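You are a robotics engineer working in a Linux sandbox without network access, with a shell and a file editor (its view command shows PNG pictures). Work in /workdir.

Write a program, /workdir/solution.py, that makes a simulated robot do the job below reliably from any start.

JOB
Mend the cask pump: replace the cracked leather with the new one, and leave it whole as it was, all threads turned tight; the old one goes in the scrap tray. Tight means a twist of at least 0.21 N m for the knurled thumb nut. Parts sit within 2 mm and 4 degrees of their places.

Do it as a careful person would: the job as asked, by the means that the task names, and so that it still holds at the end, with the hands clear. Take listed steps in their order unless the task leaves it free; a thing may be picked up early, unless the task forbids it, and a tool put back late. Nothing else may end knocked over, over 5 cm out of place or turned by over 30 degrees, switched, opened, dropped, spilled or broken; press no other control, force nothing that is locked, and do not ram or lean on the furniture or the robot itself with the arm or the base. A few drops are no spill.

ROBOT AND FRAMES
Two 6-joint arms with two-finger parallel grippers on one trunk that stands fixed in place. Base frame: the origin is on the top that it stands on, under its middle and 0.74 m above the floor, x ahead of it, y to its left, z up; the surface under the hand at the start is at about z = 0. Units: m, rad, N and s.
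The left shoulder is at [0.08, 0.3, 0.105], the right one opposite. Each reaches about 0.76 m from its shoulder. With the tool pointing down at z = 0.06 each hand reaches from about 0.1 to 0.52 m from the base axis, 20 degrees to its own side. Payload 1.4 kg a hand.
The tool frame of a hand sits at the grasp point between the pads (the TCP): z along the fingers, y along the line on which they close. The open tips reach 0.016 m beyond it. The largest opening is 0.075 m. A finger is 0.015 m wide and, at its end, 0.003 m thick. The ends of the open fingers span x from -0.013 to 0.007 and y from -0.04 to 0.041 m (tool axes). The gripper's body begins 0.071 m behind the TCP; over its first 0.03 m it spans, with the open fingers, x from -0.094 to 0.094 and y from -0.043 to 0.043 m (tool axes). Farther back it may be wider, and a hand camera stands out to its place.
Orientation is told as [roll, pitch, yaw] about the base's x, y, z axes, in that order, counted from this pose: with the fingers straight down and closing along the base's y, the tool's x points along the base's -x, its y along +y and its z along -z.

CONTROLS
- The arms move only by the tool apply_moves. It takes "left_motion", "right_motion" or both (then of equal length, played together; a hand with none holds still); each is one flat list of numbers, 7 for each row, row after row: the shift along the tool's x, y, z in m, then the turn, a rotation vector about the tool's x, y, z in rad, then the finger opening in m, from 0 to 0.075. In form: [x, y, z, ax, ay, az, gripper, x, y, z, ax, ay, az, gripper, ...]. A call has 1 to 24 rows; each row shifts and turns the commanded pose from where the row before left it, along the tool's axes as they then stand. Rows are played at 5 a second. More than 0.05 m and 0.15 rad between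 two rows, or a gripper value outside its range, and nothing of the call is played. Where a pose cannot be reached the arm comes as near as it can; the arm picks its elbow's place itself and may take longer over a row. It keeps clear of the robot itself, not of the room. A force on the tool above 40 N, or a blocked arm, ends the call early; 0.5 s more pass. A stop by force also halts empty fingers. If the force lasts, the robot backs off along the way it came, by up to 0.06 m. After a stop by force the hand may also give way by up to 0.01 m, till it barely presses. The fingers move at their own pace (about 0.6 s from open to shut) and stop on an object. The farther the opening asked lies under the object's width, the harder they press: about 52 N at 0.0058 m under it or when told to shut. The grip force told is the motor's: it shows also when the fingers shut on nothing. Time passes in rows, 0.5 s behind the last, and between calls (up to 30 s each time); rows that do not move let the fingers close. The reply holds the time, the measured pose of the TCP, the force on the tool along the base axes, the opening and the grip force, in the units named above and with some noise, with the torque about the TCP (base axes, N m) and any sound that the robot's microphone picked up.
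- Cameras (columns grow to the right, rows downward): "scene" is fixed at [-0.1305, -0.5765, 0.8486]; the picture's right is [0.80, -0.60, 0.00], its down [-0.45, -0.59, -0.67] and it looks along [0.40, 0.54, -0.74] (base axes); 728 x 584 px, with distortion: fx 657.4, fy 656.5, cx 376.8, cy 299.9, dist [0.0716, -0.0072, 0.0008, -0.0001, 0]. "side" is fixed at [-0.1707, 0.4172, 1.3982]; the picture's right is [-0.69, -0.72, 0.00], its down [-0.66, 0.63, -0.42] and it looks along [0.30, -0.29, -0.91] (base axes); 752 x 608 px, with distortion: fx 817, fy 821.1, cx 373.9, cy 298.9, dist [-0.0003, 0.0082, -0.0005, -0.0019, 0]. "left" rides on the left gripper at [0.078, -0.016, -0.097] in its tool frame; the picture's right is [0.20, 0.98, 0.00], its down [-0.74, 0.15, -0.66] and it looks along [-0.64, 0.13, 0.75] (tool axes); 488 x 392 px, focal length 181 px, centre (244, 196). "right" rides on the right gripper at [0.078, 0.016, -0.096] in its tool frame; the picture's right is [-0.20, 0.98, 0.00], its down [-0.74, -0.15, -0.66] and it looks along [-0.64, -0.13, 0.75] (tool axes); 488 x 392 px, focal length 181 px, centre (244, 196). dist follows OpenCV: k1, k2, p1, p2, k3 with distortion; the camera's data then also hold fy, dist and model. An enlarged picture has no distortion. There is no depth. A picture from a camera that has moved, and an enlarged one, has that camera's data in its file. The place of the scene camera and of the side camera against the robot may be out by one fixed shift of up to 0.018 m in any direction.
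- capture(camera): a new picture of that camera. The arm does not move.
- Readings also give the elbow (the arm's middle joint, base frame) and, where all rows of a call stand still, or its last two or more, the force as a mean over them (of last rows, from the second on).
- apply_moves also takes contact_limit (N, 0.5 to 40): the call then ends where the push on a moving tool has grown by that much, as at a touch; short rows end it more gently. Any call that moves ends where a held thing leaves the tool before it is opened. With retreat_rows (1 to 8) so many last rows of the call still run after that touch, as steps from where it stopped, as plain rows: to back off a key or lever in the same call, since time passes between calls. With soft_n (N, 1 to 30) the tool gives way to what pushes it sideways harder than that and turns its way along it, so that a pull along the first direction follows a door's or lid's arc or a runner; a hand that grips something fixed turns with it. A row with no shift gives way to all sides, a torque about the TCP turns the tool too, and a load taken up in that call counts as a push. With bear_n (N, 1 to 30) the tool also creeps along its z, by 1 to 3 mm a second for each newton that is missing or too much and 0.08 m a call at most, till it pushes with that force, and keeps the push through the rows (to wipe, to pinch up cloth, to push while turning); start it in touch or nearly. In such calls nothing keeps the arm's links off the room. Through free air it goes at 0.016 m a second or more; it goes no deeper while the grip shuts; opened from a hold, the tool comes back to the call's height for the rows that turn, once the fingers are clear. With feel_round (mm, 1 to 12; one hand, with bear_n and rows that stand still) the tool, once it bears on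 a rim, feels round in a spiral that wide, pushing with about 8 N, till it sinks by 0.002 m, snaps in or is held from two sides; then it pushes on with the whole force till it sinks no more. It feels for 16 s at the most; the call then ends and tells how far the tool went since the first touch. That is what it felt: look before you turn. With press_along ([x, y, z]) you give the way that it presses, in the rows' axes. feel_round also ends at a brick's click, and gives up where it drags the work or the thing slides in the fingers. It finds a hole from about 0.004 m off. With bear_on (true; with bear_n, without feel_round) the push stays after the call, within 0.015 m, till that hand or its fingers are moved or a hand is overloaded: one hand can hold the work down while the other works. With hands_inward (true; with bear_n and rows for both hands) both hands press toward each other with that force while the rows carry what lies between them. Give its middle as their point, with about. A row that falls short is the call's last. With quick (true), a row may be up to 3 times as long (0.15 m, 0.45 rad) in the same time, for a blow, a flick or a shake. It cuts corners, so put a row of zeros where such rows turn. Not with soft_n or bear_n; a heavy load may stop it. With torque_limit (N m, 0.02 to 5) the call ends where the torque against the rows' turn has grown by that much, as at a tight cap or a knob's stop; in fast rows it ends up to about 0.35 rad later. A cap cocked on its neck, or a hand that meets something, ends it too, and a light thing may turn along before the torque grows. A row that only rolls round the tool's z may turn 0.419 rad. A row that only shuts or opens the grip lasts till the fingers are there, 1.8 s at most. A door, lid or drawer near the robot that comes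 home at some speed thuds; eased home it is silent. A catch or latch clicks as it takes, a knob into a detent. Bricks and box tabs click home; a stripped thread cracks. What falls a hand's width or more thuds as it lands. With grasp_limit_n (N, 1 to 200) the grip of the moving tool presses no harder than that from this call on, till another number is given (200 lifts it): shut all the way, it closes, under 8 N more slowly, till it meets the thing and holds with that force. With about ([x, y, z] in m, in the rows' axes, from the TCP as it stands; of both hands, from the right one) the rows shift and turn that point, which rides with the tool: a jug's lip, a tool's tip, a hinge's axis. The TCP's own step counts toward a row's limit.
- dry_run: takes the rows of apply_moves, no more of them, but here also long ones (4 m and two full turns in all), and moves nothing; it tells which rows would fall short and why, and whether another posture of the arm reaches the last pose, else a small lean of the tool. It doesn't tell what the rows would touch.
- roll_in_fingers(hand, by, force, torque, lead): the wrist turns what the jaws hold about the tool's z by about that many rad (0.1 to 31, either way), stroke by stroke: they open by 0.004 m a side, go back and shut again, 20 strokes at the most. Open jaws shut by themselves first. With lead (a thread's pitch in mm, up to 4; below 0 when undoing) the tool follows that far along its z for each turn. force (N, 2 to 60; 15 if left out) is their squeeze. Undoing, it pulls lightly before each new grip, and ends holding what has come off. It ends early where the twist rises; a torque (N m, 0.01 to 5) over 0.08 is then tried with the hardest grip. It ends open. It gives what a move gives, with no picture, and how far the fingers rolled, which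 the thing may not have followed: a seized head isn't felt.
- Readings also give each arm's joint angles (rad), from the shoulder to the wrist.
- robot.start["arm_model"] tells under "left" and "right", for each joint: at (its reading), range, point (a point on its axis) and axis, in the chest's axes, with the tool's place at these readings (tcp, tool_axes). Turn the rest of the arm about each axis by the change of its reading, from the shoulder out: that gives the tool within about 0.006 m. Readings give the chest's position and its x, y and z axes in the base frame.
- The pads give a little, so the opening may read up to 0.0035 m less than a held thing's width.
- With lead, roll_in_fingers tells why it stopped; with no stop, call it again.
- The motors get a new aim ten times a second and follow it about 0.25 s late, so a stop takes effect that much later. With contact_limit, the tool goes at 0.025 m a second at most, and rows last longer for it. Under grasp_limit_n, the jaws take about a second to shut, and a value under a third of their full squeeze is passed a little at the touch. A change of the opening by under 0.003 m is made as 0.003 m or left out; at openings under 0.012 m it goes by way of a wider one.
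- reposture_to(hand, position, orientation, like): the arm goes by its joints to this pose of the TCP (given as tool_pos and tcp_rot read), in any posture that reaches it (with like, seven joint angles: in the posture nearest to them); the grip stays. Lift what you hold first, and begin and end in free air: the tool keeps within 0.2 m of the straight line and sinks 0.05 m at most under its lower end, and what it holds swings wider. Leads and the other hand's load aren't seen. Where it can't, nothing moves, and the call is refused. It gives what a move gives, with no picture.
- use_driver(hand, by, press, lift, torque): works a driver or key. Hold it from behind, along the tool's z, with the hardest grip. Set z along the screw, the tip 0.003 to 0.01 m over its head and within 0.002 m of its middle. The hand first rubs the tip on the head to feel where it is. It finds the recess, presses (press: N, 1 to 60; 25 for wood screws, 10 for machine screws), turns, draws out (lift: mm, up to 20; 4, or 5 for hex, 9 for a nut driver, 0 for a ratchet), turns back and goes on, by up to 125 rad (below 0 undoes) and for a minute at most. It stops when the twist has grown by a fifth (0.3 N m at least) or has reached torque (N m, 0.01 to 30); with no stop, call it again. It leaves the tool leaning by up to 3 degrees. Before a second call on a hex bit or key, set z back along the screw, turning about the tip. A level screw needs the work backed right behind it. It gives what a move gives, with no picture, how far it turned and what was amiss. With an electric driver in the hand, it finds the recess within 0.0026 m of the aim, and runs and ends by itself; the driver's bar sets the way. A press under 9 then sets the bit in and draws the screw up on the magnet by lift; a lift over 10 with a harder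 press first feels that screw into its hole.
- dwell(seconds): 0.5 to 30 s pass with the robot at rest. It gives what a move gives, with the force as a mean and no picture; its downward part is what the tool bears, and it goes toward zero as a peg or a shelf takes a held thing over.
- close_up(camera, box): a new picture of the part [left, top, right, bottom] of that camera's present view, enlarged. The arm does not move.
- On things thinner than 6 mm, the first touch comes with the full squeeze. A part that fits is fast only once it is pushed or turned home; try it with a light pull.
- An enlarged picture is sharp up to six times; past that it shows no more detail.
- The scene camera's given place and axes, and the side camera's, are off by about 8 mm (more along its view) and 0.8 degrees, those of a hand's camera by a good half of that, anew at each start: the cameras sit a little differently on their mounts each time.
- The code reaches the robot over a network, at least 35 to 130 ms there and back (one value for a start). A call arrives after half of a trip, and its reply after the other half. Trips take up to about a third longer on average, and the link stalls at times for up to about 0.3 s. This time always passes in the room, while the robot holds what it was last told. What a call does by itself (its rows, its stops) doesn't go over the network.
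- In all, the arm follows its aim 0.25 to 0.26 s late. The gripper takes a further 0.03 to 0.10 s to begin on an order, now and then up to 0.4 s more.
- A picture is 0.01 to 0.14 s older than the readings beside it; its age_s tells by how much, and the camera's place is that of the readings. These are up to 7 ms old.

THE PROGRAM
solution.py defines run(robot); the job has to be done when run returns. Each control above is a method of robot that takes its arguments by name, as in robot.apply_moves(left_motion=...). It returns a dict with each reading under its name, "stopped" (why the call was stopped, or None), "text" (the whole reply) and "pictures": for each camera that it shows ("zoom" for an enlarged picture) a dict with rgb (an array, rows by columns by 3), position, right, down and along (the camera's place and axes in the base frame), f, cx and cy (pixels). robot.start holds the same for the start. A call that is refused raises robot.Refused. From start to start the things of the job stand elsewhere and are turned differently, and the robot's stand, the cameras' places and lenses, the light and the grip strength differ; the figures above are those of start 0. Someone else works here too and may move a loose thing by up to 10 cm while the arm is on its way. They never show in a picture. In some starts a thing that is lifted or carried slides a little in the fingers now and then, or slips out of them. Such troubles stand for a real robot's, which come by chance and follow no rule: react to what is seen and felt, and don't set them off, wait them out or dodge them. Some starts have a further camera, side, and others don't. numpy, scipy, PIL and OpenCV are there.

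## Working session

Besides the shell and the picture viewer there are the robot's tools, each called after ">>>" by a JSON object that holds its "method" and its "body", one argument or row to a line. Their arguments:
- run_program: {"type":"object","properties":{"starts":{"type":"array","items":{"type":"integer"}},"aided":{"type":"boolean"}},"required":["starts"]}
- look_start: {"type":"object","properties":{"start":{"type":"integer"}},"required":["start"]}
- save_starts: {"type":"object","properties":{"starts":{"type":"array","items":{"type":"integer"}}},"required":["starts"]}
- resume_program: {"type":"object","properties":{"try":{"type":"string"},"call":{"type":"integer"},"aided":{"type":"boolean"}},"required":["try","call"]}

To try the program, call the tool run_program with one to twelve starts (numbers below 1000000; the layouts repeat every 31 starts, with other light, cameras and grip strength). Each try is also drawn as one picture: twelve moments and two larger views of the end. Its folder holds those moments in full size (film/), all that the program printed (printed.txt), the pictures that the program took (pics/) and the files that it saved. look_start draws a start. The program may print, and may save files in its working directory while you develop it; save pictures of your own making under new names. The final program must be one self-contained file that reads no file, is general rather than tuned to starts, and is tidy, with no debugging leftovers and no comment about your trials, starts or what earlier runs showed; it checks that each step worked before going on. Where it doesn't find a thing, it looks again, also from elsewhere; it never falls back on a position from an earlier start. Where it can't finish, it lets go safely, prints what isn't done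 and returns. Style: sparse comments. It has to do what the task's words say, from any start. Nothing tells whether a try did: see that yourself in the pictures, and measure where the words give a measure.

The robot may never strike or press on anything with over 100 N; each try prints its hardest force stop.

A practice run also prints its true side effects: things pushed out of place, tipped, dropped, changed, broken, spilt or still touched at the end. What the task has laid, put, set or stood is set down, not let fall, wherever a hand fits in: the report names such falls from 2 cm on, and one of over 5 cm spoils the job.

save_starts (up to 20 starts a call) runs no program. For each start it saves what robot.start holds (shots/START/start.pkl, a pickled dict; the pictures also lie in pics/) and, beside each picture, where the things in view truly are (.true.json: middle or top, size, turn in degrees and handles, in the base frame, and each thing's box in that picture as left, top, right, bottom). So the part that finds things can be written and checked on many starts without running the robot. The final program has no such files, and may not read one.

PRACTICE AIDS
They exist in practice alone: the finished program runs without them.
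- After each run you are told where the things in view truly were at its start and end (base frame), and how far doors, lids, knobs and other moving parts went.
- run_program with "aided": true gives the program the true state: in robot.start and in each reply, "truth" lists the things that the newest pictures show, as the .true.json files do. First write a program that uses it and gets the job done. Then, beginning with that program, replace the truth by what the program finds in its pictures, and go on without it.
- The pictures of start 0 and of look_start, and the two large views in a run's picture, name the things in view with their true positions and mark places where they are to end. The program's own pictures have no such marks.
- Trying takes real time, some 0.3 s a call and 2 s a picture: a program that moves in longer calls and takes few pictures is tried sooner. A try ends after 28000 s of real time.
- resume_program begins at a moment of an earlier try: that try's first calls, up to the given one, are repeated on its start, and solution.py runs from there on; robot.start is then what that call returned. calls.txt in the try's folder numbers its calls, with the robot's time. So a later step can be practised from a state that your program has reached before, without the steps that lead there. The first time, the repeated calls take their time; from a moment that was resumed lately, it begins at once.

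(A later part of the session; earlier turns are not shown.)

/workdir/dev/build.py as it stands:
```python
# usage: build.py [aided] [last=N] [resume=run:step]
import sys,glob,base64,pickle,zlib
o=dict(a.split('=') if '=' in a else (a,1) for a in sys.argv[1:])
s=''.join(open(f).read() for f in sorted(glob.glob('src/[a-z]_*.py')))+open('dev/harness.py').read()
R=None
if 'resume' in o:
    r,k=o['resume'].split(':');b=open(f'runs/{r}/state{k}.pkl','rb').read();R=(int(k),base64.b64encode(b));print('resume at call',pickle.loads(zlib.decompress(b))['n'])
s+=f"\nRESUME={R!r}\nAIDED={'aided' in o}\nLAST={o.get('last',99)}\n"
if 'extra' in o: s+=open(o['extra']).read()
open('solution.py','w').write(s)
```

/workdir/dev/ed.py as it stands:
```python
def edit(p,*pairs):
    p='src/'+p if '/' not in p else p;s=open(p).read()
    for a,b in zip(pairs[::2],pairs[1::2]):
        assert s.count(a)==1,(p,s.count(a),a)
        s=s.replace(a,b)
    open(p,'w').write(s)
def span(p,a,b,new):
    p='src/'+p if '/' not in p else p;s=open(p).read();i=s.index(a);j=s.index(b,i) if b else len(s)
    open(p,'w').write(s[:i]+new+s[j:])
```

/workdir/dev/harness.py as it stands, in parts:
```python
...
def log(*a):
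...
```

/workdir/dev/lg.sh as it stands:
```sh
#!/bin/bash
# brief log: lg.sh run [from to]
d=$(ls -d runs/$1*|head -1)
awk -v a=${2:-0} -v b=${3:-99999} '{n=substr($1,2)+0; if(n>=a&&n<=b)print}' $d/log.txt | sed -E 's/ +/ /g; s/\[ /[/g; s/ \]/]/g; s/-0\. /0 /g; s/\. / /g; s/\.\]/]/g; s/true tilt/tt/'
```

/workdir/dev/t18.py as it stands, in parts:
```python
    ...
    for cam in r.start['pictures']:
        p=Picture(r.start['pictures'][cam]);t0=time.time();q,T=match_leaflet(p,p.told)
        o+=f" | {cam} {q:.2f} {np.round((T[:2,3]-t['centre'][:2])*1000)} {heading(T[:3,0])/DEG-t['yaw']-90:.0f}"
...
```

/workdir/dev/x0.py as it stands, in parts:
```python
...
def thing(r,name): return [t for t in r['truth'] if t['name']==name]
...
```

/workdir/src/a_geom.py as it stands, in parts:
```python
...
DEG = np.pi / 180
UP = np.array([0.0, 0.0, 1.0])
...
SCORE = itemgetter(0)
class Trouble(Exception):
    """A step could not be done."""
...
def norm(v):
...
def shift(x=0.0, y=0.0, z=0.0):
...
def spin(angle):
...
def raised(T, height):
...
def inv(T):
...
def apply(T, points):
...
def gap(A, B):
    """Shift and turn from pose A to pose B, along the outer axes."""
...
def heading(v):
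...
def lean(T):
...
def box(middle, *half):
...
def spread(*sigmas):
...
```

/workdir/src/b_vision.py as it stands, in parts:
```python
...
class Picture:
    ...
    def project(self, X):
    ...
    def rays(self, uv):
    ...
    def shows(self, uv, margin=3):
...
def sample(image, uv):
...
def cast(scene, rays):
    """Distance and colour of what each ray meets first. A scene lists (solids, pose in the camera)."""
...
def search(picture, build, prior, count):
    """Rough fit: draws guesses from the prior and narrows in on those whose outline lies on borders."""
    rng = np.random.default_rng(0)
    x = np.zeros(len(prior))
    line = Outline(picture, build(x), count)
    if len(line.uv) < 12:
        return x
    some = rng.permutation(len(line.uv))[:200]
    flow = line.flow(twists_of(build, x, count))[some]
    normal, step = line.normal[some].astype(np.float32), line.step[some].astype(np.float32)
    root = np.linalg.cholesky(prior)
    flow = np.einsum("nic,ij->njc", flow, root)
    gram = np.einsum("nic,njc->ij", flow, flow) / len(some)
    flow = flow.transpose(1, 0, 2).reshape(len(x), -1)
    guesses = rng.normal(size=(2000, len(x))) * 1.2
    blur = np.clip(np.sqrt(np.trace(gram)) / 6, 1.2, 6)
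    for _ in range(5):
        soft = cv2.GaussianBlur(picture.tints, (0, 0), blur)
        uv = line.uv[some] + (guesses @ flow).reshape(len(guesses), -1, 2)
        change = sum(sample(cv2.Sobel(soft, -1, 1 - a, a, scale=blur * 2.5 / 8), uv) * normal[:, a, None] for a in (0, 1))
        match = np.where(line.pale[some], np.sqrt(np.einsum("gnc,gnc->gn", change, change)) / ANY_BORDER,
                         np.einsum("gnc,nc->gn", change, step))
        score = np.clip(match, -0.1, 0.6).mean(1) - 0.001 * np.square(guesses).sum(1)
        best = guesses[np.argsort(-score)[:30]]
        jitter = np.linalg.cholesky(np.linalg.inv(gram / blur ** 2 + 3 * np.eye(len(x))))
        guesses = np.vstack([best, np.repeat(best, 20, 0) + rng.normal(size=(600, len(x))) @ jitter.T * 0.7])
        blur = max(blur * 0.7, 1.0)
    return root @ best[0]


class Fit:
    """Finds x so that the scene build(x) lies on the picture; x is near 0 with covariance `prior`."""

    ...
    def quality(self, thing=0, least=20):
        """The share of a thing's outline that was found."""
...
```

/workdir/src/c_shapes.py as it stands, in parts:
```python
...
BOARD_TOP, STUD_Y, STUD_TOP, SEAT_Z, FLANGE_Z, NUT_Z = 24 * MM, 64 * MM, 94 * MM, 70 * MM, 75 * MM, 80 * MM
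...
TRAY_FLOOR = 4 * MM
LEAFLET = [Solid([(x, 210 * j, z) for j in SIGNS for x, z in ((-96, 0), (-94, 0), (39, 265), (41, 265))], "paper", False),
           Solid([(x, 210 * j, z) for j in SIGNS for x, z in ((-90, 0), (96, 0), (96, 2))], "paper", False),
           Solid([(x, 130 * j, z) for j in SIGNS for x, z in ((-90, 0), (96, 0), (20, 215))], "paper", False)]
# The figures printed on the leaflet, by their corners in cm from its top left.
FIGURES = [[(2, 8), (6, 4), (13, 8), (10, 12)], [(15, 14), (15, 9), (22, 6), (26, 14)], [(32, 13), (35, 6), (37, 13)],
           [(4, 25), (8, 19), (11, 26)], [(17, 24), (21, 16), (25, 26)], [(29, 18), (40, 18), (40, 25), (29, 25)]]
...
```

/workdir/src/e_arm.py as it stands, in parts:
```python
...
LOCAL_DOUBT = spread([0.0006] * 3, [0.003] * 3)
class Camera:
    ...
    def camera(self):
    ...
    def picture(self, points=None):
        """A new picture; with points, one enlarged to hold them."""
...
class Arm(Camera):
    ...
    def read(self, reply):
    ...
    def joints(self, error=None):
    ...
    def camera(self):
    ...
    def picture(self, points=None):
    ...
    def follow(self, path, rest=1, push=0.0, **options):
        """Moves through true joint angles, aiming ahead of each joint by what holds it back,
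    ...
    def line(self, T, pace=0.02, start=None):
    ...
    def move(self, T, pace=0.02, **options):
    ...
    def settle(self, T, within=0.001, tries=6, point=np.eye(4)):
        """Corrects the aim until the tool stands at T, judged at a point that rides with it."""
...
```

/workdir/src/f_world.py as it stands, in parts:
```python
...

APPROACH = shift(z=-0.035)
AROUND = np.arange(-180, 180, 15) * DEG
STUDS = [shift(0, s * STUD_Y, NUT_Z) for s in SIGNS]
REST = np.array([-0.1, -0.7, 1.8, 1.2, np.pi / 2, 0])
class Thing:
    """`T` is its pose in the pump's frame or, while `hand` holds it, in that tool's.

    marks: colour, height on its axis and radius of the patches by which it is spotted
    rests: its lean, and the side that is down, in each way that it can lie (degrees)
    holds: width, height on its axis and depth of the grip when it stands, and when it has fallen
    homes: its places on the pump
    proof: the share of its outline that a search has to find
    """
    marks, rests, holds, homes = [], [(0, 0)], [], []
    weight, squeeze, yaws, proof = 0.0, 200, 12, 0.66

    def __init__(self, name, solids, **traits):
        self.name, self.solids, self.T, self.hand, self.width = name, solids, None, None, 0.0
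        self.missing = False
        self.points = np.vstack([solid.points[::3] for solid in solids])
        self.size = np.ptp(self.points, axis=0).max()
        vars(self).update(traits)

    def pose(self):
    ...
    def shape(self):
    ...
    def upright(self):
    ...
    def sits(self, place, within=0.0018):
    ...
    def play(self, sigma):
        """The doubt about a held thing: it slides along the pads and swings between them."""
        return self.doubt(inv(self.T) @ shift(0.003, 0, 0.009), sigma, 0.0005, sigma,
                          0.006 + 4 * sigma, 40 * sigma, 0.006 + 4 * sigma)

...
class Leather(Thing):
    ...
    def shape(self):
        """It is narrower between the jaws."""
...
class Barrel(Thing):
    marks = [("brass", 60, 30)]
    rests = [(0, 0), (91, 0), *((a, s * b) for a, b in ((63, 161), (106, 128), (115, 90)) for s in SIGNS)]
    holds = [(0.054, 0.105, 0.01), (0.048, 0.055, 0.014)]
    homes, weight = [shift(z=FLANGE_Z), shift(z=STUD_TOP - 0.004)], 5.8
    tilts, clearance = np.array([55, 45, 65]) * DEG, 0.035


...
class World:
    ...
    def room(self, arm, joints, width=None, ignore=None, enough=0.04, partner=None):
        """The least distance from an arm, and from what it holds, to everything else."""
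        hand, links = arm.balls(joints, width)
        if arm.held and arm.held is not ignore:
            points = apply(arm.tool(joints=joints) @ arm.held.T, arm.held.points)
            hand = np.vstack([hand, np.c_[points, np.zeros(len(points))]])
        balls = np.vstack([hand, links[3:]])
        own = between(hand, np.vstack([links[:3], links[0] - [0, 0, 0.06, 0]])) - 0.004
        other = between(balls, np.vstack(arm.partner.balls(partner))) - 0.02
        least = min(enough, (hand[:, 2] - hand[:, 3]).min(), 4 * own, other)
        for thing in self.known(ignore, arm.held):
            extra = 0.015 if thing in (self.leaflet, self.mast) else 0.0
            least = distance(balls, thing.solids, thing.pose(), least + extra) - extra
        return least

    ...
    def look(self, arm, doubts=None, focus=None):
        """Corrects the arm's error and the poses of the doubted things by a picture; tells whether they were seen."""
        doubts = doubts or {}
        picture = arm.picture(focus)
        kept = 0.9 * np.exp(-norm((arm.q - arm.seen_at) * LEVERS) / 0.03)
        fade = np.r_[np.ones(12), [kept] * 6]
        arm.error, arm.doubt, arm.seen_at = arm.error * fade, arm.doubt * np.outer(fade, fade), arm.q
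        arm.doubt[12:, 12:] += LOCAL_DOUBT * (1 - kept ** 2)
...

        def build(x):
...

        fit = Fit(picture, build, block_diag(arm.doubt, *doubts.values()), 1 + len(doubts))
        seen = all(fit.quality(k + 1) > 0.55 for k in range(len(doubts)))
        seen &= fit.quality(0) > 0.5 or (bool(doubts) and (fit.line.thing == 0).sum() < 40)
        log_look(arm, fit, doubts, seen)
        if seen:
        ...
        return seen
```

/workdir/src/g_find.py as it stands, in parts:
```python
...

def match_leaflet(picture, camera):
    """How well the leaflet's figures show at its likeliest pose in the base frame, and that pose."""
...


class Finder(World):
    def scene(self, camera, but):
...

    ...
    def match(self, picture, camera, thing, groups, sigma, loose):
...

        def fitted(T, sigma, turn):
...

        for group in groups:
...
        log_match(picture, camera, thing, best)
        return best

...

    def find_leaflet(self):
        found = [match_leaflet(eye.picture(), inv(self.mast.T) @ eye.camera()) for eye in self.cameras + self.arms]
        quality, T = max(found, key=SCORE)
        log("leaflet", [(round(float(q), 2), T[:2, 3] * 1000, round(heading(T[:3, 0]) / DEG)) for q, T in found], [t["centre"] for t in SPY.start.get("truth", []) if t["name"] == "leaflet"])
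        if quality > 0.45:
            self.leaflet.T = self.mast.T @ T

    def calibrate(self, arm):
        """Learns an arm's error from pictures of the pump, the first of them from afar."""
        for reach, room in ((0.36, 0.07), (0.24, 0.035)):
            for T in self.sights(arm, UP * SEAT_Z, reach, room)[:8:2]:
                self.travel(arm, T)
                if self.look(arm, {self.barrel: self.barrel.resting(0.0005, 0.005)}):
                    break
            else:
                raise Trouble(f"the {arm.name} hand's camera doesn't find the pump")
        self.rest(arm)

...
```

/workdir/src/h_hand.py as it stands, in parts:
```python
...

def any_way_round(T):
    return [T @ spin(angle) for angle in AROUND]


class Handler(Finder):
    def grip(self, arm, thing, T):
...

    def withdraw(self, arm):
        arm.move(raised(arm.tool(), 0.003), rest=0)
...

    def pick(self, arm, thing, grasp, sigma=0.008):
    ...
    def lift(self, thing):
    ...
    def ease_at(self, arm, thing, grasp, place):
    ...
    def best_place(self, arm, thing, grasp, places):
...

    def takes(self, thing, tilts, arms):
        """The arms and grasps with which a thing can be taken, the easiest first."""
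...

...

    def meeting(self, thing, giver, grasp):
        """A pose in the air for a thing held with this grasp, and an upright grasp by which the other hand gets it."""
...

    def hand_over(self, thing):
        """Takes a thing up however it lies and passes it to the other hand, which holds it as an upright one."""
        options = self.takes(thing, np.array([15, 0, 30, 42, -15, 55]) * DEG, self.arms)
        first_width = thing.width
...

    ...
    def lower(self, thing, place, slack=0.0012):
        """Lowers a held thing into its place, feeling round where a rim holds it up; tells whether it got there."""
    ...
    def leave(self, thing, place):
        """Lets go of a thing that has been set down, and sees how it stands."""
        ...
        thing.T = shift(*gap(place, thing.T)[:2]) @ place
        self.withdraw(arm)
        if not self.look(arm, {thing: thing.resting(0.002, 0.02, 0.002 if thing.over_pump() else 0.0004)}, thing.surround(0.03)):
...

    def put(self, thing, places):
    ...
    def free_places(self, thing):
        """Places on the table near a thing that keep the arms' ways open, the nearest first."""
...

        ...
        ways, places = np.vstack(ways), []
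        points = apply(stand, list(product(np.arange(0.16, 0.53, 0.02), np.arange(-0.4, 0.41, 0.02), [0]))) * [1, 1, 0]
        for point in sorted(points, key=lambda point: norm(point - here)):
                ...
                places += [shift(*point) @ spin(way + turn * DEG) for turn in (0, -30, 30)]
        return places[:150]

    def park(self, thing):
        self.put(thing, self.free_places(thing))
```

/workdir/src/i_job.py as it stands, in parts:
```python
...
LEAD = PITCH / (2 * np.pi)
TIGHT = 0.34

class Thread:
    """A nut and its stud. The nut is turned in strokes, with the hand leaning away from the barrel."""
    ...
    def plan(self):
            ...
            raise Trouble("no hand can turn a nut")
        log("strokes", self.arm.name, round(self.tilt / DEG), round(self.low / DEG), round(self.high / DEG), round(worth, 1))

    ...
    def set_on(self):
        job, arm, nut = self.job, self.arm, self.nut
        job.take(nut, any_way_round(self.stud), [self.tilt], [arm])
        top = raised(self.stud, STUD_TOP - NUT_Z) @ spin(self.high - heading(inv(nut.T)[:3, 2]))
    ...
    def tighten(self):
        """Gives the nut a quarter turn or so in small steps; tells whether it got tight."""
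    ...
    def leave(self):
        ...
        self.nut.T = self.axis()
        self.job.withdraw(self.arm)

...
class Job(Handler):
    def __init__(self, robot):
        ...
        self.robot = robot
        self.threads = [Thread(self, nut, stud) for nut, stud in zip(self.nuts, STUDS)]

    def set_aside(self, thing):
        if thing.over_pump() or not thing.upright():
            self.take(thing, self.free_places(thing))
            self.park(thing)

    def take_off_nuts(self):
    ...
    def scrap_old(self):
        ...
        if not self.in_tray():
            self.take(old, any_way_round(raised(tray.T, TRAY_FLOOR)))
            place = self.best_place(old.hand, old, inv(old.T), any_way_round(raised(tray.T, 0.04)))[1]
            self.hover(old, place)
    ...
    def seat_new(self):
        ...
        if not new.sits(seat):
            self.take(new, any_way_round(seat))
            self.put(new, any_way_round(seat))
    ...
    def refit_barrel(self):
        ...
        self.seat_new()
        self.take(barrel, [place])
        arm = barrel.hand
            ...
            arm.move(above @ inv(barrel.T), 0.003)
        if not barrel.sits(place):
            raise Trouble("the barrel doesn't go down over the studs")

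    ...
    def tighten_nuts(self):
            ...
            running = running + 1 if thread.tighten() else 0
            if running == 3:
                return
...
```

```bash
cd /workdir && dev/lg.sh 031 | grep " P \|TEXT\|STOP" | cut -d' ' -f4- | paste -d'|' - - - -
```

```text
start -41.0 0.01|in -2117 0.45 0.38 0.32 -41.0|in -2120 0.38 0.29 0.29 -41.0|in -2122 0.3 0.26 0.26 -42.0
in -2125 0.24 0.21 0.16 -42.0|in -2129 0.08 0.08 0.13 -42.0|in -2133 0.08 0.08 0.07 -42.0|in -2136 0.63 0.48 0.45 -42.0
in -2138 0.67 0.56 0.53 -43.0|in -2140 0.77 0.6 0.52 -45.0|in -2142 0.83 0.65 0.57 -48.0|start -48.0 0.22
out -2136 -0.56 -0.28 -46.0|out -2128 -0.37 -0.2 -38.0|out -2121 -0.38 -0.28 -30.0|out -2114 -0.31 -0.29 -23.0
out -2106 -0.25 -0.15 -15.0|out -2098 -0.19 -0.07 -6.0|out -2090 -0.09 -0.03 3.0|start 2.0 0.0
out -2083 -0.07 -0.08 8.0|out -2076 -0.04 -0.03 9.0|out -2068 -0.06 -0.07 17.0|out -2061 -0.08 -0.07 24.0
out -2053 -0.06 -0.09 32.0|out -2045 -0.07 -0.04 40.0|out -2037 -0.04 -0.1 48.0|start 47.0 0.03
out -2030 -0.09 -0.04 54.0|out -2023 -0.09 -0.07 61.0|out -2015 -0.03 -0.03 63.0|out -2008 -0.05 -0.1 71.0
out -2000 -0.03 -0.07 78.0|out -1992 -0.07 -0.07 86.0|out -1984 -0.07 -0.09 94.0|start -105.0 -0.0
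in -2127 0.16 0.0 -0.02 -108.0|in -2130 0.12 0.08 0.01 -111.0|in -2134 0.11 0.08 0.07 -114.0|in -2137 0.16 0.07 0.06 -118.0
in -2140 0.24 0.18 0.08 -122.0|in -2144 0.32 0.16 0.07 -125.0|in -2147 0.21 0.11 0.13 -129.0|in -2150 0.21 0.07 0.08 -132.0
in -2153 0.27 0.16 0.08 -135.0|in -2156 0.36 0.2 0.12 -138.0|start -138.0 0.16|out -2149 -0.29 -0.1 -131.0
out -2142 -0.24 -0.08 -124.0|out -2134 -0.12 -0.09 -116.0|out -2126 -0.16 -0.06 -108.0|out -2119 -0.07 -0.07 -100.0
out -2111 -0.07 -0.1 -92.0|out -2103 -0.08 -0.06 -84.0|start -83.0 -0.03|out -2095 -0.07 -0.05 -75.0
out -2087 -0.07 -0.07 -67.0|out -2079 -0.05 -0.06 -58.0|out -2071 -0.04 -0.05 -50.0|out -2064 -0.05 -0.06 -42.0
out -2055 -0.04 -0.05 -33.0|out -2047 -0.05 -0.06 -24.0|start -25.0 0.05|out -2039 -0.11 -0.03 -18.0
out -2032 -0.05 -0.03 -10.0|out -2024 -0.11 -0.03 -2.0|out -2016 -0.08 -0.1 6.0|out -2008 -0.08 -0.04 15.0
out -2000 -0.08 -0.07 23.0|out -1992 -0.08 -0.06 31.0||
```

```bash
cd /workdir && dev/lg.sh 031 | grep "nut q" | sed -E 's/OK.*at/at/' ; dev/lg.sh 030_start0 1400 | grep "nut q"| sed -E 's/OK.*at/at/'
cat > dev/x21.py <<'E'

_turn=Thread.turn
def turn(th,*a,**k):
    t=_turn(th,*a,**k);th.arm.picture()
    x=min((x for x in SPY.truth if 'nut' in x['name']),key=lambda x:norm(x['centre']-JOB.C-th.stud[:3,3]))
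    log('P',th.arm.name[0],round(th.turned/DEG),round(t,2),int(x['yaw']),round(th.arm.width*1000,1));return t
Thread.turn=turn
def tn(self):
    for th in self.threads*5:
        log('P',"NEW",th.tighten(),round(th.heights[-1]*1000+LEAD*1000*th.turned,2))
Job.tighten_nuts=tn
E
python dev/build.py resume=030_start0:7 extra=dev/x21.py
```

```text
[1509 2244s] look l at[0 64 79.8] lean 0.0 err[0 0 0.3] tt 0
[1562 2300s] look l at[0 64 79.5] lean 0.1 err[0 0 -0] tt 0
[1593 2331s] look l at[0 64 79.9] lean 0.1 err[0.1 0 -0.6] tt 0
[1625 2364s] look l at[0 64 80.1] lean 0.1 err[0 0 -0.4] tt 0
[1662 2407s] look r at[0 -64 79.8] lean 0.1 err[0 0 0.3] tt 0
[1716 2460s] look r at[0 -64 79.8] lean 0.0 err[0 0 0.3] tt 0
[1748 2493s] look r at[0 -64 79.9] lean 0.0 err[0 0 0.4] tt 0
[1778 2523s] look r at[0 -64 80.2] lean 0.0 err[0 0 -0.3] tt 0
[1423 2110s] look l at[0 64.1 80.3] lean 0.1 err[0 0.1 -0.2] tt 0
[1447 2148s] look r at[0 -64 80] lean 0.0 err[0 0 -0.5] tt 0
[1471 2184s] look l at[0 64 80] lean 0.0 err[0 0 -0.5] tt 0
[1494 2220s] look r at[0 -64 79.8] lean 0.0 err[0 0 0.3] tt 0
resume at call 1355
```

>>> {"method": "resume_program", "body": {
  "try": "030_start0",
  "call": 1355,
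  "aided": true
}}

```text
start 0: the program ran to its end; ended at 2345 s after 274 calls; force stops 0; side effects: none; picture: runs/032_start0/film.png
truly, at the start (base frame, m): new leather middle [0.154, 0.122, 0.01], turned -126.0 degrees; pump barrel middle [0.239, -0.05, 0.151], turned -90.0 degrees; knurled thumb nut middle [0.257, 0.014, 0.089], turned -90.0 degrees; knurled thumb nut middle [0.257, -0.114, 0.089], turned -90.0 degrees; scrap top [0.217, -0.32, 0.004], turned -90.0 degrees; leaflet middle [0.516, 0.344, 0.133], turned -82.0 degrees; scrap tray middle [0.217, -0.32, 0.011], turned -90.0 degrees
truly, at the end (base frame, m): new leather middle [0.258, -0.049, 0.08], turned -99.0 degrees; pump barrel middle [0.24, -0.05, 0.151], turned -90.0 degrees; knurled thumb nut middle [0.257, 0.014, 0.088], turned -72.0 degrees; knurled thumb nut middle [0.257, -0.114, 0.088], turned -108.0 degrees; cracked leather middle [0.215, -0.32, 0.014], turned -149.0 degrees; scrap top [0.217, -0.32, 0.004], turned -90.0 degrees; scrap tray middle [0.217, -0.32, 0.011], turned -90.0 degrees; leaflet middle [0.516, 0.344, 0.133], turned -82.0 degrees
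ALL DONE
```

```bash
cd /workdir && dev/lg.sh 032 | grep " P \|TEXT\|STOP" | cut -d' ' -f4- | tr '\n' '|' | sed -E 's/(NEW [A-Za-z]+ [-0-9.]+)\|/\1\n/g; s/\|[lr] /|/g'
```

```text
l -1901 0.04 167 26.2|-1908 0.07 160 26.2|-1915 0.06 152 26.2|-1922 0.07 145 26.2|-1929 0.04 137 26.2|-1936 0.08 130 26.2|-1943 0.1 123 26.2|-1951 0.08 115 26.2|-1958 0.12 107 26.2|-1965 0.06 99 26.2|-1973 0.08 91 26.2|NEW False 0.31
r -1956 0.06 44 26.7|-1963 0.07 37 26.7|-1970 0.05 30 26.7|-1976 0.02 23 26.7|-1983 0.09 17 26.7|-1990 0.03 10 26.7|-1996 0.05 3 26.7|-2003 0.09 -3 26.7|-2010 0.05 -11 26.7|-2016 0.06 -17 25.0|-2023 0.09 -24 25.0|-2029 0.04 -31 25.0|-2036 0.09 -38 25.0|-2043 0.05 -45 25.0|-2049 0.07 -51 25.0|-2056 0.07 -58 25.0|-2063 0.09 -65 25.0|-2069 0.06 -71 25.0|NEW False 0.01
l -1980 0.06 84 26.7|-1987 0.09 77 26.7|-1994 0.1 70 26.7|-2001 0.08 62 26.7|-2008 0.08 55 26.7|-2015 0.07 47 26.7|-2023 0.1 40 26.7|-2030 0.08 32 26.7|-2037 0.1 25 26.7|-2044 0.08 18 26.7|-2051 0.07 10 27.0|NEW False -0.03
r -2076 0.05 -78 26.5|-2082 0.2 -84 26.5|-2088 0.16 -90 26.5|-2094 -0.03 -90 25.7|-2100 0.3 -91 25.0|-2106 0.33 -96 25.0|-2112 0.39 -102 25.0|-2118 0.45 -108 25.0|NEW True -0.18
l -2058 0.07 3 26.7|-2065 0.09 -4 26.7|-2072 0.06 -11 26.7|-2079 0.08 -18 26.7|-2086 0.09 -25 26.7|-2093 0.06 -32 26.7|-2100 0.09 -39 26.7|-2106 0.19 -41 26.5|-2113 0.06 -41 25.7|-2119 0.77 -41 25.5|NEW True -0.32
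r -2123 0.52 -108 25.0|NEW True -0.14
l -2124 0.46 -43 27.0|NEW True -0.22
r -2129 0.47 -108 25.0|NEW True -0.18
l -2130 0.39 -70 25.0|-2134 0.93 -71 25.3|NEW True -0.25
r -2134 0.5 -108 25.0|NEW True -0.19
```

```bash
cd /workdir && cat > dev/x22.py <<'E'

def tn(self):
    for th in self.threads*9:
        th.grip(th.high-np.random.uniform(0,.15));o=[]
        for k in range(8):
            t=th.turn(-7*DEG);th.arm.picture()
            x=min((x for x in SPY.truth if 'nut' in x['name']),key=lambda x:norm(x['centre']-JOB.C-th.stud[:3,3]))
            o.append(f"{t:.2f}@{int(x['yaw'])}")
        sq=th.arm.squeeze;th.leave();self.look(th.arm,{self.barrel:spread([.0005]*3,[.01]*3)})
        log('P',th.arm.name[0],*o,'bar',gap(self.barrel.homes[0],self.barrel.T)*1000,sq)
Job.tighten_nuts=tn
E
python dev/build.py resume=030_start0:7 extra=dev/x22.py
```

```text
resume at call 1355
```

>>> {"method": "resume_program", "body": {
  "try": "030_start0",
  "call": 1355,
  "aided": true
}}

```text
start 0: the program ran to its end; ended at 2650 s after 568 calls; force stops 0; side effects: none; picture: runs/033_start0/film.png
truly, at the start (base frame, m): new leather middle [0.154, 0.122, 0.01], turned -126.0 degrees; pump barrel middle [0.239, -0.05, 0.151], turned -90.0 degrees; knurled thumb nut middle [0.257, 0.014, 0.089], turned -90.0 degrees; knurled thumb nut middle [0.257, -0.114, 0.089], turned -90.0 degrees; scrap top [0.217, -0.32, 0.004], turned -90.0 degrees; leaflet middle [0.516, 0.344, 0.133], turned -82.0 degrees; scrap tray middle [0.217, -0.32, 0.011], turned -90.0 degrees
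truly, at the end (base frame, m): pump barrel middle [0.24, -0.05, 0.151], turned -90.0 degrees; knurled thumb nut middle [0.257, 0.014, 0.088], turned -66.0 degrees; knurled thumb nut middle [0.257, -0.114, 0.088], turned -132.0 degrees; cracked leather middle [0.215, -0.32, 0.014], turned -149.0 degrees; scrap top [0.217, -0.32, 0.004], turned -90.0 degrees; scrap tray middle [0.217, -0.32, 0.011], turned -90.0 degrees; leaflet middle [0.516, 0.344, 0.133], turned -82.0 degrees
ALL DONE
```

```bash
cd /workdir && dev/lg.sh 033 | grep " P \|TEXT\|STOP" | cut -d' ' -f4-
```

```text
l 0.07@168 0.06@161 0.12@154 0.04@147 0.04@140 0.06@132 0.11@125 0.08@117 bar [1.1 -0.1 0.5 3.7 2.9 -4.1] 52.2
r 0.04@44 0.10@37 0.05@30 0.06@24 0.05@17 0.07@11 0.11@5 0.08@-2 bar [0.9 0 0.4 2.2 -1.1 -4.9] 52.3
l 0.06@110 0.08@103 0.08@96 0.07@89 0.04@82 0.07@74 0.06@67 0.11@59 bar [0.8 0 0.3 1.6 -3.5 -4.9] 51.8
r 0.03@-9 0.10@-16 0.03@-22 0.09@-30 0.10@-36 0.05@-43 0.07@-50 0.07@-57 bar [0.8 0 0.2 2.5 -2.6 -5] 52.1
l 0.05@58 0.06@51 0.06@44 0.12@37 0.08@30 0.07@23 0.08@16 0.05@9 bar [0.7 0 0.2 0.7 -4.3 -5] 52.1
r 0.07@-64 0.05@-71 0.07@-78 0.11@-85 0.29@-92 0.22@-98 0.41@-104 0.41@-110 bar [0.8 -0.1 0.2 1.8 -1.8 -3.6] 52.1
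l 0.07@1 0.08@-5 0.02@-12 0.10@-19 0.07@-26 0.10@-33 0.05@-40 0.21@-44 bar [0.7 0 0.1 0.8 -3.4 -3.5] 52.0
r 0.82@-110 0.83@-114 0.89@-118 0.91@-119 0.86@-121 0.65@-123 0.44@-124 0.30@-124 bar [0.7 0 0.1 0.4 -3.2 -3.2] 52.3
l 0.08@-51 0.23@-57 0.23@-57 0.05@-57 0.63@-57 0.95@-58 0.82@-58 0.71@-59 bar [0.6 0 0 -1.2 -4.8 -2.9] 52.4
r 0.02@-124 0.42@-124 0.89@-124 0.85@-124 0.64@-125 0.53@-125 0.43@-125 0.24@-125 bar [0.7 0 0 -0.4 -2.2 -2.8] 52.1
l 0.67@-59 0.55@-60 0.41@-60 0.16@-60 0.17@-60 0.75@-60 0.96@-61 0.97@-62 bar [0.7 0 -0.1 -1.9 -4 -2.2] 51.8
r 0.19@-125 -0.02@-125 0.78@-126 0.91@-126 0.86@-127 0.65@-127 0.54@-127 0.38@-127 bar [0.7 0 -0.1 -1.5 -2.2 -2.6] 52.2
l 0.73@-62 0.66@-62 0.51@-63 0.34@-63 0.14@-63 0.19@-63 0.70@-63 0.59@-63 bar [0.6 0 -0.1 -2.8 -3.7 -2.4] 52.1
r 0.27@-127 -0.03@-127 0.30@-127 0.90@-127 0.84@-128 0.78@-128 0.66@-129 0.35@-129 bar [0.6 0 -0.2 -2.3 -2.2 -2.8] 52.4
l 0.77@-63 0.75@-64 0.60@-64 0.40@-64 0.20@-64 0.01@-64 0.69@-64 0.59@-65 bar [0.6 0 -0.2 -2.9 -3.4 -2.3] 52.1
r 0.34@-129 0.16@-129 -0.10@-129 0.74@-129 0.97@-130 0.82@-130 0.73@-130 0.55@-130 bar [0.7 0 -0.2 -1.8 -0.4 -2.5] 52.7
l 0.96@-65 0.82@-65 0.72@-66 0.49@-66 0.37@-66 0.04@-66 0.28@-66 0.66@-66 bar [0.6 0 -0.2 -2 -2.7 -2.6] 52.5
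r 0.25@-130 0.07@-130 0.17@-130 0.91@-131 0.84@-131 0.78@-131 0.61@-132 0.42@-132 bar [0.6 -0.1 -0.1 -1.6 -0.8 -2.4] 51.3
```

```bash
cd /workdir && cat > dev/x22.py <<'E'

def tn(self):
    def seq(th,steps,at=0):
        th.grip(th.high-at*DEG);o=[]
        for a in steps:
            t=th.turn(a*DEG);th.arm.picture()
            x=min((x for x in SPY.truth if 'nut' in x['name']),key=lambda x:norm(x['centre']-JOB.C-th.stud[:3,3]))
            o.append(f"{t:.2f}@{int(x['yaw'])}")
        th.leave();log('P',th.arm.name[0],*o)
    L,R=self.threads
    for th in self.threads*3: seq(th,[-28,-28])
    seq(L,[-7]*5+[7]*5+[-7]*9+[7]*8)
    seq(L,[-7]*11+[7]*10)
    seq(L,[-7]*11);seq(L,[-7]*11)
    seq(L,[7]*11,78);seq(L,[-7]*11)
    seq(R,[7]*8+[-7]*8,58)
Job.tighten_nuts=tn
E
python dev/build.py resume=030_start0:7 extra=dev/x22.py
```

```text
resume at call 1355
```

>>> {"method": "resume_program", "body": {
  "try": "030_start0",
  "call": 1355,
  "aided": true
}}

```text
start 0: the program ran to its end; ended at 2448 s after 407 calls; force stops 0; side effects: none; picture: runs/034_start0/film.png
truly, at the start (base frame, m): new leather middle [0.154, 0.122, 0.01], turned -126.0 degrees; pump barrel middle [0.239, -0.05, 0.151], turned -90.0 degrees; knurled thumb nut middle [0.257, 0.014, 0.089], turned -90.0 degrees; knurled thumb nut middle [0.257, -0.114, 0.089], turned -90.0 degrees; scrap top [0.217, -0.32, 0.004], turned -90.0 degrees; leaflet middle [0.516, 0.344, 0.133], turned -82.0 degrees; scrap tray middle [0.217, -0.32, 0.011], turned -90.0 degrees
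truly, at the end (base frame, m): pump barrel middle [0.239, -0.051, 0.151], turned -89.0 degrees; knurled thumb nut middle [0.257, 0.014, 0.088], turned -45.0 degrees; knurled thumb nut middle [0.257, -0.114, 0.088], turned -102.0 degrees; cracked leather middle [0.215, -0.32, 0.014], turned -149.0 degrees; scrap top [0.217, -0.32, 0.004], turned -90.0 degrees; scrap tray middle [0.217, -0.32, 0.011], turned -90.0 degrees; leaflet middle [0.516, 0.344, 0.133], turned -82.0 degrees
ALL DONE
```

```bash
cd /workdir && dev/lg.sh 034 | grep " P \|TEXT\|STOP" | cut -d' ' -f4-
```

```text
l 0.07@147 0.08@118
r 0.03@22 0.07@-5
l 0.09@90 0.06@62
r 0.08@-39 0.04@-66
l 0.06@36 0.06@15
r 0.22@-85 0.50@-111
l 0.07@8 0.12@1 0.05@-6 0.07@-13 0.11@-20 -0.04@-13 -0.05@-7 -0.06@0 -0.07@6 -0.08@13 0.07@6 0.06@-1 0.06@-8 0.05@-14 0.07@-21 0.09@-28 0.05@-35 0.06@-35 0.10@-42 -0.52@-38 -0.59@-33 -0.47@-28 -0.42@-22 -0.36@-17 -0.20@-11 -0.20@-5 -0.23@1
l 0.07@-5 0.04@-12 0.06@-20 0.07@-27 0.07@-34 0.05@-41 0.57@-44 0.35@-44 0.20@-44 0.08@-44 0.82@-44 -0.63@-44 -0.69@-41 -0.42@-35 -0.46@-30 -0.45@-25 -0.35@-19 -0.25@-13 -0.21@-6 -0.17@0 -0.17@6
l 0.06@0 0.08@-7 0.07@-14 0.09@-21 0.09@-28 0.10@-35 0.11@-42 0.35@-45 0.15@-45 0.20@-45 0.86@-45
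l 0.48@-46 0.35@-46 0.17@-46 0.13@-46 0.92@-46 0.89@-47 0.68@-47 0.53@-47 0.42@-48 0.05@-48 0.40@-48
l -0.60@-46 -0.48@-39 -0.45@-33 -0.48@-26 -0.34@-20 -0.34@-14 -0.21@-7 -0.12@0 -0.14@8 -0.11@15 -0.13@22
l 0.06@20 0.06@14 0.05@6 0.04@-1 0.10@-8 0.05@-15 0.09@-22 0.11@-30 0.10@-37 0.77@-41 0.71@-44
r -0.57@-110 -0.69@-106 -0.75@-102 -0.54@-96 -0.62@-90 -0.53@-83 -0.40@-76 -0.37@-69 0.37@-70 0.34@-75 0.57@-79 0.66@-84 0.59@-89 0.76@-93 0.76@-99 0.83@-102
```

```bash
cd /workdir && python - <<'E'
exec(open('dev/ed.py').read())
edit('c_shapes.py','(39, 265), (41, 265)','(55, 265), (57, 265)','(20, 215)','(30, 215)')
# leaflet
span('g_find.py','def match_leaflet','class Finder','''def match_leaflet(picture, camera, scene):
    """How well the leaflet's figures show at its likeliest pose in the base frame, and that pose."""
    pairs = []
    for corners in FIGURES:
        for a, b in zip(np.array(corners), np.roll(corners, -1, 0)):
            out = 1.2 * (b - a)[::-1] * [1, -1] / norm(b - a)
            pairs += [(p + out, p - out) for p in np.linspace(a, b, int(norm(b - a) / 2) + 2)[1:-1]]
    column, row = np.round(pairs).astype(int).T[..., None]
    coarse = np.stack(np.meshgrid(*(np.arange(2, size, 4) for size in picture.size)), -1)
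    clear = np.isinf(cast(scene, picture.rays(coarse.reshape(-1, 2)))[0]).reshape(coarse.shape[:2])
    blue = np.log(cv2.GaussianBlur(picture.smooth[..., 2], (0, 0), 1.2) + 14)
    blue[cv2.resize(np.uint8(clear), blue.shape[::-1]) == 0] = np.nan
    y, up = np.meshgrid(np.linspace(1, -1, 201), np.linspace(1, 0, 31))
    strip, slide, best = np.stack([-0.098 + 0.149 * up, y, 0.257 * up], -1), np.arange(159), (0.0, None)
    for yaw, x in product(np.arange(-42, 43, 6) * DEG, np.arange(0.1, 0.9, 0.01)):
        uv = picture.project(apply(inv(camera) @ spin(yaw) @ shift(x), strip))
        outer, inner = np.where(picture.shows(uv), sample(blue, np.clip(uv, -9, 9999)), np.nan)[row, column + slide]
        votes = np.clip((outer - inner) / 0.25, -1, 1)
        score = np.nansum(votes, 0) / np.sqrt(len(votes) * (np.isfinite(votes).sum(0) + 1))
        best = max(best, (score.max(), spin(yaw) @ shift(x, 0.79 - 0.01 * score.argmax())), key=SCORE)
    return best


''')
span('g_find.py','    def find_leaflet','    def calibrate','''    def find_leaflet(self):
        """The drawn-back hands are above its top, so they may swing round to look for it."""
        def match(eye):
            found = match_leaflet(eye.picture(), inv(self.mast.T) @ eye.camera(), self.scene(eye.camera(), self.leaflet))
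            log("leaflet", eye.name, round(found[0], 2), found[1] is not None and (found[1][:2, 3] * 1000, round(heading(found[1][:3, 0]) / DEG)), [(t["centre"], t["yaw"] + 90) for t in SPY.start.get("truth", []) if t["name"] == "leaflet"])
            return found

        best = max(map(match, self.cameras + self.arms), key=SCORE)
        for arm, turn in product(self.arms, (-0.4, -0.8, REST[0])):
            if best[0] < 0.7:
                arm.follow(np.linspace(arm.joints(), np.r_[turn, REST[1:3], 1.45, REST[4:]], 6), rest=2)
                best = max(best, match(arm), key=SCORE)
        if best[0] > 0.4:
            self.leaflet.T = self.mast.T @ best[1]

''')
edit('g_find.py','''        for group in groups:
            rough = sorted((fitted(T, sigma, 2.5 / thing.yaws) for T in group), key=SCORE, reverse=True)
            best = max(best, rough[0], *(fitted(T, sigma / 2, 0.08) for _, T in rough[:2]), key=SCORE)
''','''        for group in groups:
            if best[0] < 0.93:
                rough = sorted((fitted(T, sigma, 2.5 / thing.yaws) for T in group), key=SCORE, reverse=True)
                best = max(best, rough[0], *(fitted(T, sigma / 2, 0.08) for _, T in rough[:2]), key=SCORE)
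''')
# look
span('f_world.py','        fit = Fit(picture, build, block_diag(arm.doubt','        log_look','''        prior = block_diag(arm.doubt, *doubts.values())
        fit = Fit(picture, build, prior, 1 + len(doubts))
        if fit.worst() < 0.7:
            prior += 10 * block_diag(np.zeros((12, 12)), 2 * LOCAL_DOUBT, *doubts.values())
            wider = Fit(picture, build, prior, 1 + len(doubts))
            fit = wider if wider.worst() > fit.worst() + 0.1 else fit
        seen = all(fit.quality(k + 1) > 0.55 for k in range(len(doubts))) if doubts else fit.quality() > 0.5
''')
s=open('src/b_vision.py').read()+'''
    def worst(self):
        return min((self.quality(k) for k in np.flatnonzero(np.bincount(self.line.thing) > 20)), default=0.0)
'''
open('src/b_vision.py','w').write(s)
edit('f_world.py','''0.006 + 4 * sigma, 40 * sigma, 0.006 + 4 * sigma)''','''0.006 + 4 * sigma, 40 * sigma, 0.006 + 4 * sigma) + spread([0] * 5, 15 * sigma)''',
'''it slides along the pads and swings between them."""''','''it slides along the pads, and swings and rolls between them."""''',
'APPROACH = shift(z=-0.035)\n','','''    weight, squeeze, yaws, proof = 0.0, 200, 12, 0.66
''','''    weight, squeeze, yaws, proof, approach = 0.0, 200, 12, 0.66, shift(z=-0.035)
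''','''    tilts, clearance = np.array([55, 45, 65]) * DEG, 0.035''','''    tilts, clearance, approach = np.array([55, 45, 65]) * DEG, 0.035, shift(z=-0.052)''',
'''        self.missing = False
''','''        self.missing, self.errand = False, None
''','''    proof: the share''','''    errand: the places where it has to go, and the arms and tilts that may bring it there
    proof: the share''','extra = 0.015 if','extra = 0.02 if')
s=open('src/h_hand.py').read().replace('APPROACH','thing.approach');open('src/h_hand.py','w').write(s)
s=open('src/i_job.py').read().replace('APPROACH','nut.approach');open('src/i_job.py','w').write(s)
edit('h_hand.py','def withdraw(self, arm):','def withdraw(self, arm, thing):','self.withdraw(arm)','self.withdraw(arm, thing)')
edit('i_job.py','self.job.withdraw(self.arm)','self.job.withdraw(self.arm, self.nut)','self.withdraw(arm)','self.withdraw(arm, thing or lost)')
span('h_hand.py','    def takes','    def meeting','''    def takes(self, thing, T, arms, tilts):
        """The arms and grasps with which a thing can be taken from T, the easiest first."""
        azimuths = AROUND + (heading(T[:3, 2]) if abs(T[2, 2]) < 0.99 else 0)
        grasps = [thing.grasp(azimuth, tilt, T) for tilt in tilts for azimuth in azimuths]
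        options = [(self.ease_at(arm, thing, grasp, T), arm, grasp) for grasp in grasps if grasp is not None for arm in arms]
        return sorted((option for option in options if option[0] > 0), key=SCORE, reverse=True)

    def carry(self, thing, T, places, arms, tilts):
        """The easiest way to bring an upright thing from T to one of the places: its ease, arm and grasp."""
        best = (0.0, None, None)
        for ease, arm, grasp in self.takes(thing, T, arms, tilts)[:16]:
            if ease > 1.05 * best[0]:
                best = max(best, (ease * self.best_place(arm, thing, grasp, places)[0], arm, grasp), key=SCORE)
        return best

    def take(self, thing, places, arms, tilts):
        ease, arm, grasp = self.carry(thing, thing.T, places, arms, tilts) if thing.upright() else (0, None, None)
        if arm:
            log("take", thing.name, arm.name, round(ease, 2), round(heading(grasp[:3, 2]) / DEG), round(180 - lean(grasp) / DEG))
            self.pick(arm, thing, grasp)
            self.lift(thing)
        return ease > 0

    def shunt(self, thing):
        """Takes a thing however it lies and stands it on a better place."""
        places = self.free_places(thing)
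        if not any(self.take(thing, places, self.arms, tilts) for tilts in (thing.tilts, ANY_TILT)):
            self.hand_over(thing)
        self.park(thing)

    def fetch(self, thing):
        """Takes a thing up for its errand."""
        for _ in range(3):
            if self.take(thing, *thing.errand):
                return
            self.shunt(thing)
        raise Trouble(f"no hand can bring the {thing.name} to its place")

''')
edit('h_hand.py','self.takes(thing, np.array([15, 0, 30, 42, -15, 55]) * DEG, self.arms)','self.takes(thing, thing.T, self.arms, ANY_TILT)',
'def any_way_round','ANY_TILT = np.array([15, 0, 30, 42, -15, 55, 68]) * DEG\n\n\ndef any_way_round',
'np.arange(0.16, 0.53, 0.02), np.arange(-0.4, 0.41, 0.02)','np.arange(0.16, 0.53, 0.025), np.arange(-0.4, 0.41, 0.025)',
'''        return places[:150]

    def park(self, thing):
        self.put(thing, self.free_places(thing))
''','''        return places

    def park(self, thing):
        """Sets a held thing down where it is easy to take for its errand."""
        best, width = (0.0, None), thing.width
        for place in self.free_places(thing):
            ease = self.ease_at(thing.hand, thing, inv(thing.T), place)
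            if ease > best[0] + 0.1:
                handy = self.takes(thing, place, *thing.errand[1:])
                best = max(best, (ease * (0.1 + 0.3 * sum(map(SCORE, handy[:3]))), place), key=SCORE)
            if best[0] > 0.9:
                break
        self.put(thing, best[1:] if best[0] else [])
''')
edit('h_hand.py','best, width = (0.0, None), thing.width','best = (0.0, None)')
edit('i_job.py','TIGHT = 0.34','TIGHT = 0.42','running == 3','running == 4',
'''        log("strokes"''','''        nut.errand = any_way_round(self.stud), [self.arm], [self.tilt]
        log("strokes"''','job.take(nut, any_way_round(self.stud), [self.tilt], [arm])','job.fetch(nut)',
'''            self.take(thing, self.free_places(thing))
            self.park(thing)
''','''            self.shunt(thing)
''','''            self.take(old, any_way_round(raised(tray.T, TRAY_FLOOR)))
''','''            old.errand = any_way_round(raised(tray.T, TRAY_FLOOR)), self.arms, old.tilts
            self.fetch(old)
''','self.take(new, any_way_round(seat))','self.fetch(new)','self.take(barrel, [place])','self.fetch(barrel)',
'''in zip(self.nuts, STUDS)]

    def set_aside''','''in zip(self.nuts, STUDS)]
        self.barrel.errand = self.barrel.homes[:1], self.arms, self.barrel.tilts
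        self.new.errand = any_way_round(self.new.homes[0]), self.arms, self.new.tilts

    def set_aside''')
span('i_job.py','        for _ in range(5):\n            for sigma','        if not barrel.sits(place):\n            raise','''        for _ in range(5):
            for _ in range(5):
                if watcher:
                    self.look(watcher, {barrel: spread([0.0015] * 3, [0.025] * 3)}, box(UP * 0.09, 0.05, 0.08, 0.08))
                miss = gap(above, barrel.pose())
                log("above", miss * 1000, arm.force)
                if norm(miss * [1, 1, 0.3, 0.03, 0.03, STUD_Y]) < 0.0009:
                    break
                if norm(miss[:3]) > 0.003:
                    arm.move(above @ inv(barrel.T), 0.003)
                arm.settle(above @ inv(barrel.T), 0.0006, point=barrel.T)
            if self.lower(barrel, raised(above, -0.009), 0.003) and self.lower(barrel, place, 0.003):
                self.leave(barrel, place)
                break
            arm.move(above @ inv(barrel.T), 0.003)
''')
edit('dev/t18.py','match_leaflet(p,p.told)','match_leaflet(p,p.told,Job(r).scene(p.told,None))')
E
python dev/build.py; OMP_NUM_THREADS=1 python dev/t18.py | sed -E 's/ +/ /g; s/\| right ([0-9.]+)[^|]*/\1 /'
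```

```text
0 | scene 0.60 [-3. 31.] 4 0.32 | left 0.44 [-9. 1.] -2 | side 0.70 [-19. -0.] -2 0.6
1 | scene 0.52 [-28. -7.] 13 0.30 | left 0.44 [-19. -2.] 1 | side 0.75 [1. 2.] 1 0.6
2 | scene 0.49 [-7. 22.] 22 0.30 | left 0.49 [-8. -7.] -2 | side 0.82 [ 4. -0.] -2 0.6
3 | scene 0.51 [ -9. -45.] -5 0.26 | left 0.63 [-30. -22.] 1 | side 0.94 [17. 13.] 1 0.6
4 | scene 0.76 [ 5. 21.] -2 0.30 | left 0.58 [-25. 11.] -2 | side 0.68 [-12. 12.] 4 0.6
5 | scene 0.62 [-19. -13.] 1 0.32 | left 0.56 [ -6. -10.] -5 | side 0.52 [-1. 1.] 1 0.6
6 | scene 0.49 [ 4. -11.] 0 0.27 | left 0.69 [ -2. -10.] -6 | side 0.89 [-16. -1.] 0 0.6
7 | scene 0.49 [ 5. 17.] -1 0.32 | left 0.55 [ 5. 17.] -1 | side 0.73 [-23. -6.] -1 0.6
8 | scene 0.71 [30. 40.] 2 0.34 | left 0.45 [-23. 36.] 14 | side 0.67 [-9. -3.] 2 0.6
9 | scene 0.81 [-2. -6.] 1 0.32 | left 0.48 [-20. -17.] -5 | side 0.81 [-4. 3.] 1 0.6
10 | scene 0.38 [ -90. -594.] 15 0.29 | left 0.59 [-16. 8.] 3 | side 0.89 [-6. 6.] 3 0.6
11 | scene 0.50 [ 0. -15.] -3 0.32 | left 0.38 [ -23. -135.] 9 | side 0.80 [-6. 0.] 3 0.6
12 | scene 0.93 [-10. -10.] 1 0.24 | left 0.36 [-114. -273.] -11 | side 0.77 [-29. -4.] 1 0.6
13 | scene 0.76 [-0. -5.] -3 0.29 | left 0.45 [-15. -1.] 3 | side 0.57 [-5. -0.] 3 0.6
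14 | scene 0.57 [-13. -12.] 1 0.27 | left 0.54 [ -7. -14.] -5 | side 0.77 [-13. -12.] 1 0.6
15 | scene 0.57 [-37. -1.] -2 0.32 | left 0.61 [-16. 6.] -2 | side 0.74 [3. 4.] -2 0.6
16 | scene 0.47 [47. 9.] 18 0.30 | left 0.55 [-40. 12.] 0 | side 0.90 [-0. 7.] 0 0.6
17 | scene 0.52 [-20. -20.] 0 0.30 | left 0.53 [-26. -20.] -6 | side 0.74 [5. 6.] 0 0.6
18 | scene 0.55 [26. 17.] 0 0.30 | left 0.44 [-20. -18.] 0 | side 0.90 [-3. 4.] 0 0.6
19 | scene 0.63 [-38. -18.] 0 0.33 | left 0.51 [-8. -1.] -12 | side 0.73 [12. 12.] 0 0.6
20 | scene 0.61 [-4. -4.] 3 0.32 | left 0.49 [-14. -4.] 3 | side 0.70 [ 6. -4.] 3 0.6
21 | scene 0.66 [ 10. -33.] 3 0.32 | left 0.49 [-24. 4.] 3 | side 0.81 [ 6. -3.] 3 0.6
22 | scene 0.93 [-9. -1.] 1 0.37 | left 0.45 [-21. -8.] 1 | side 0.82 [-7. 9.] 1 0.6
23 | scene 0.54 [-19. -5.] -1 0.33 | left 0.58 [0. 2.] -1 | side 0.82 [ -6. -11.] -1 0.6
24 | scene 0.75 [-6. -4.] 0 0.29 | left 0.48 [-16. 20.] 6 | side 0.75 [-16. -2.] 0 0.6
25 | scene 0.50 [-8. 18.] 2 0.25 | left 0.48 [ 3. -14.] -4 | side 0.45 [-233. -297.] 56 0.6
26 | scene 0.62 [-12. -6.] 2 0.35 | left 0.59 [-12. -6.] 2 | side 0.64 [-2. -6.] 2 0.6
27 | scene 0.58 [37. 31.] 2 0.31 | left 0.54 [-12. -5.] -10 | side 0.69 [-11. 15.] 2 0.7
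28 | scene 0.46 [-105. -30.] 44 0.31 | left 0.45 [-7. -6.] 2 | side 0.88 [-14. 25.] 2 0.7
29 | scene 0.57 [-13. 3.] 0 0.32 | left 0.60 [-13. 3.] 0 | side 0.69 [-2. -6.] 0 0.7
30 | scene 0.58 [-2. -6.] 0 0.29 | left 0.43 [-22. -4.] 0 | side 0.72 [-11. 5.] 0 0.6
```

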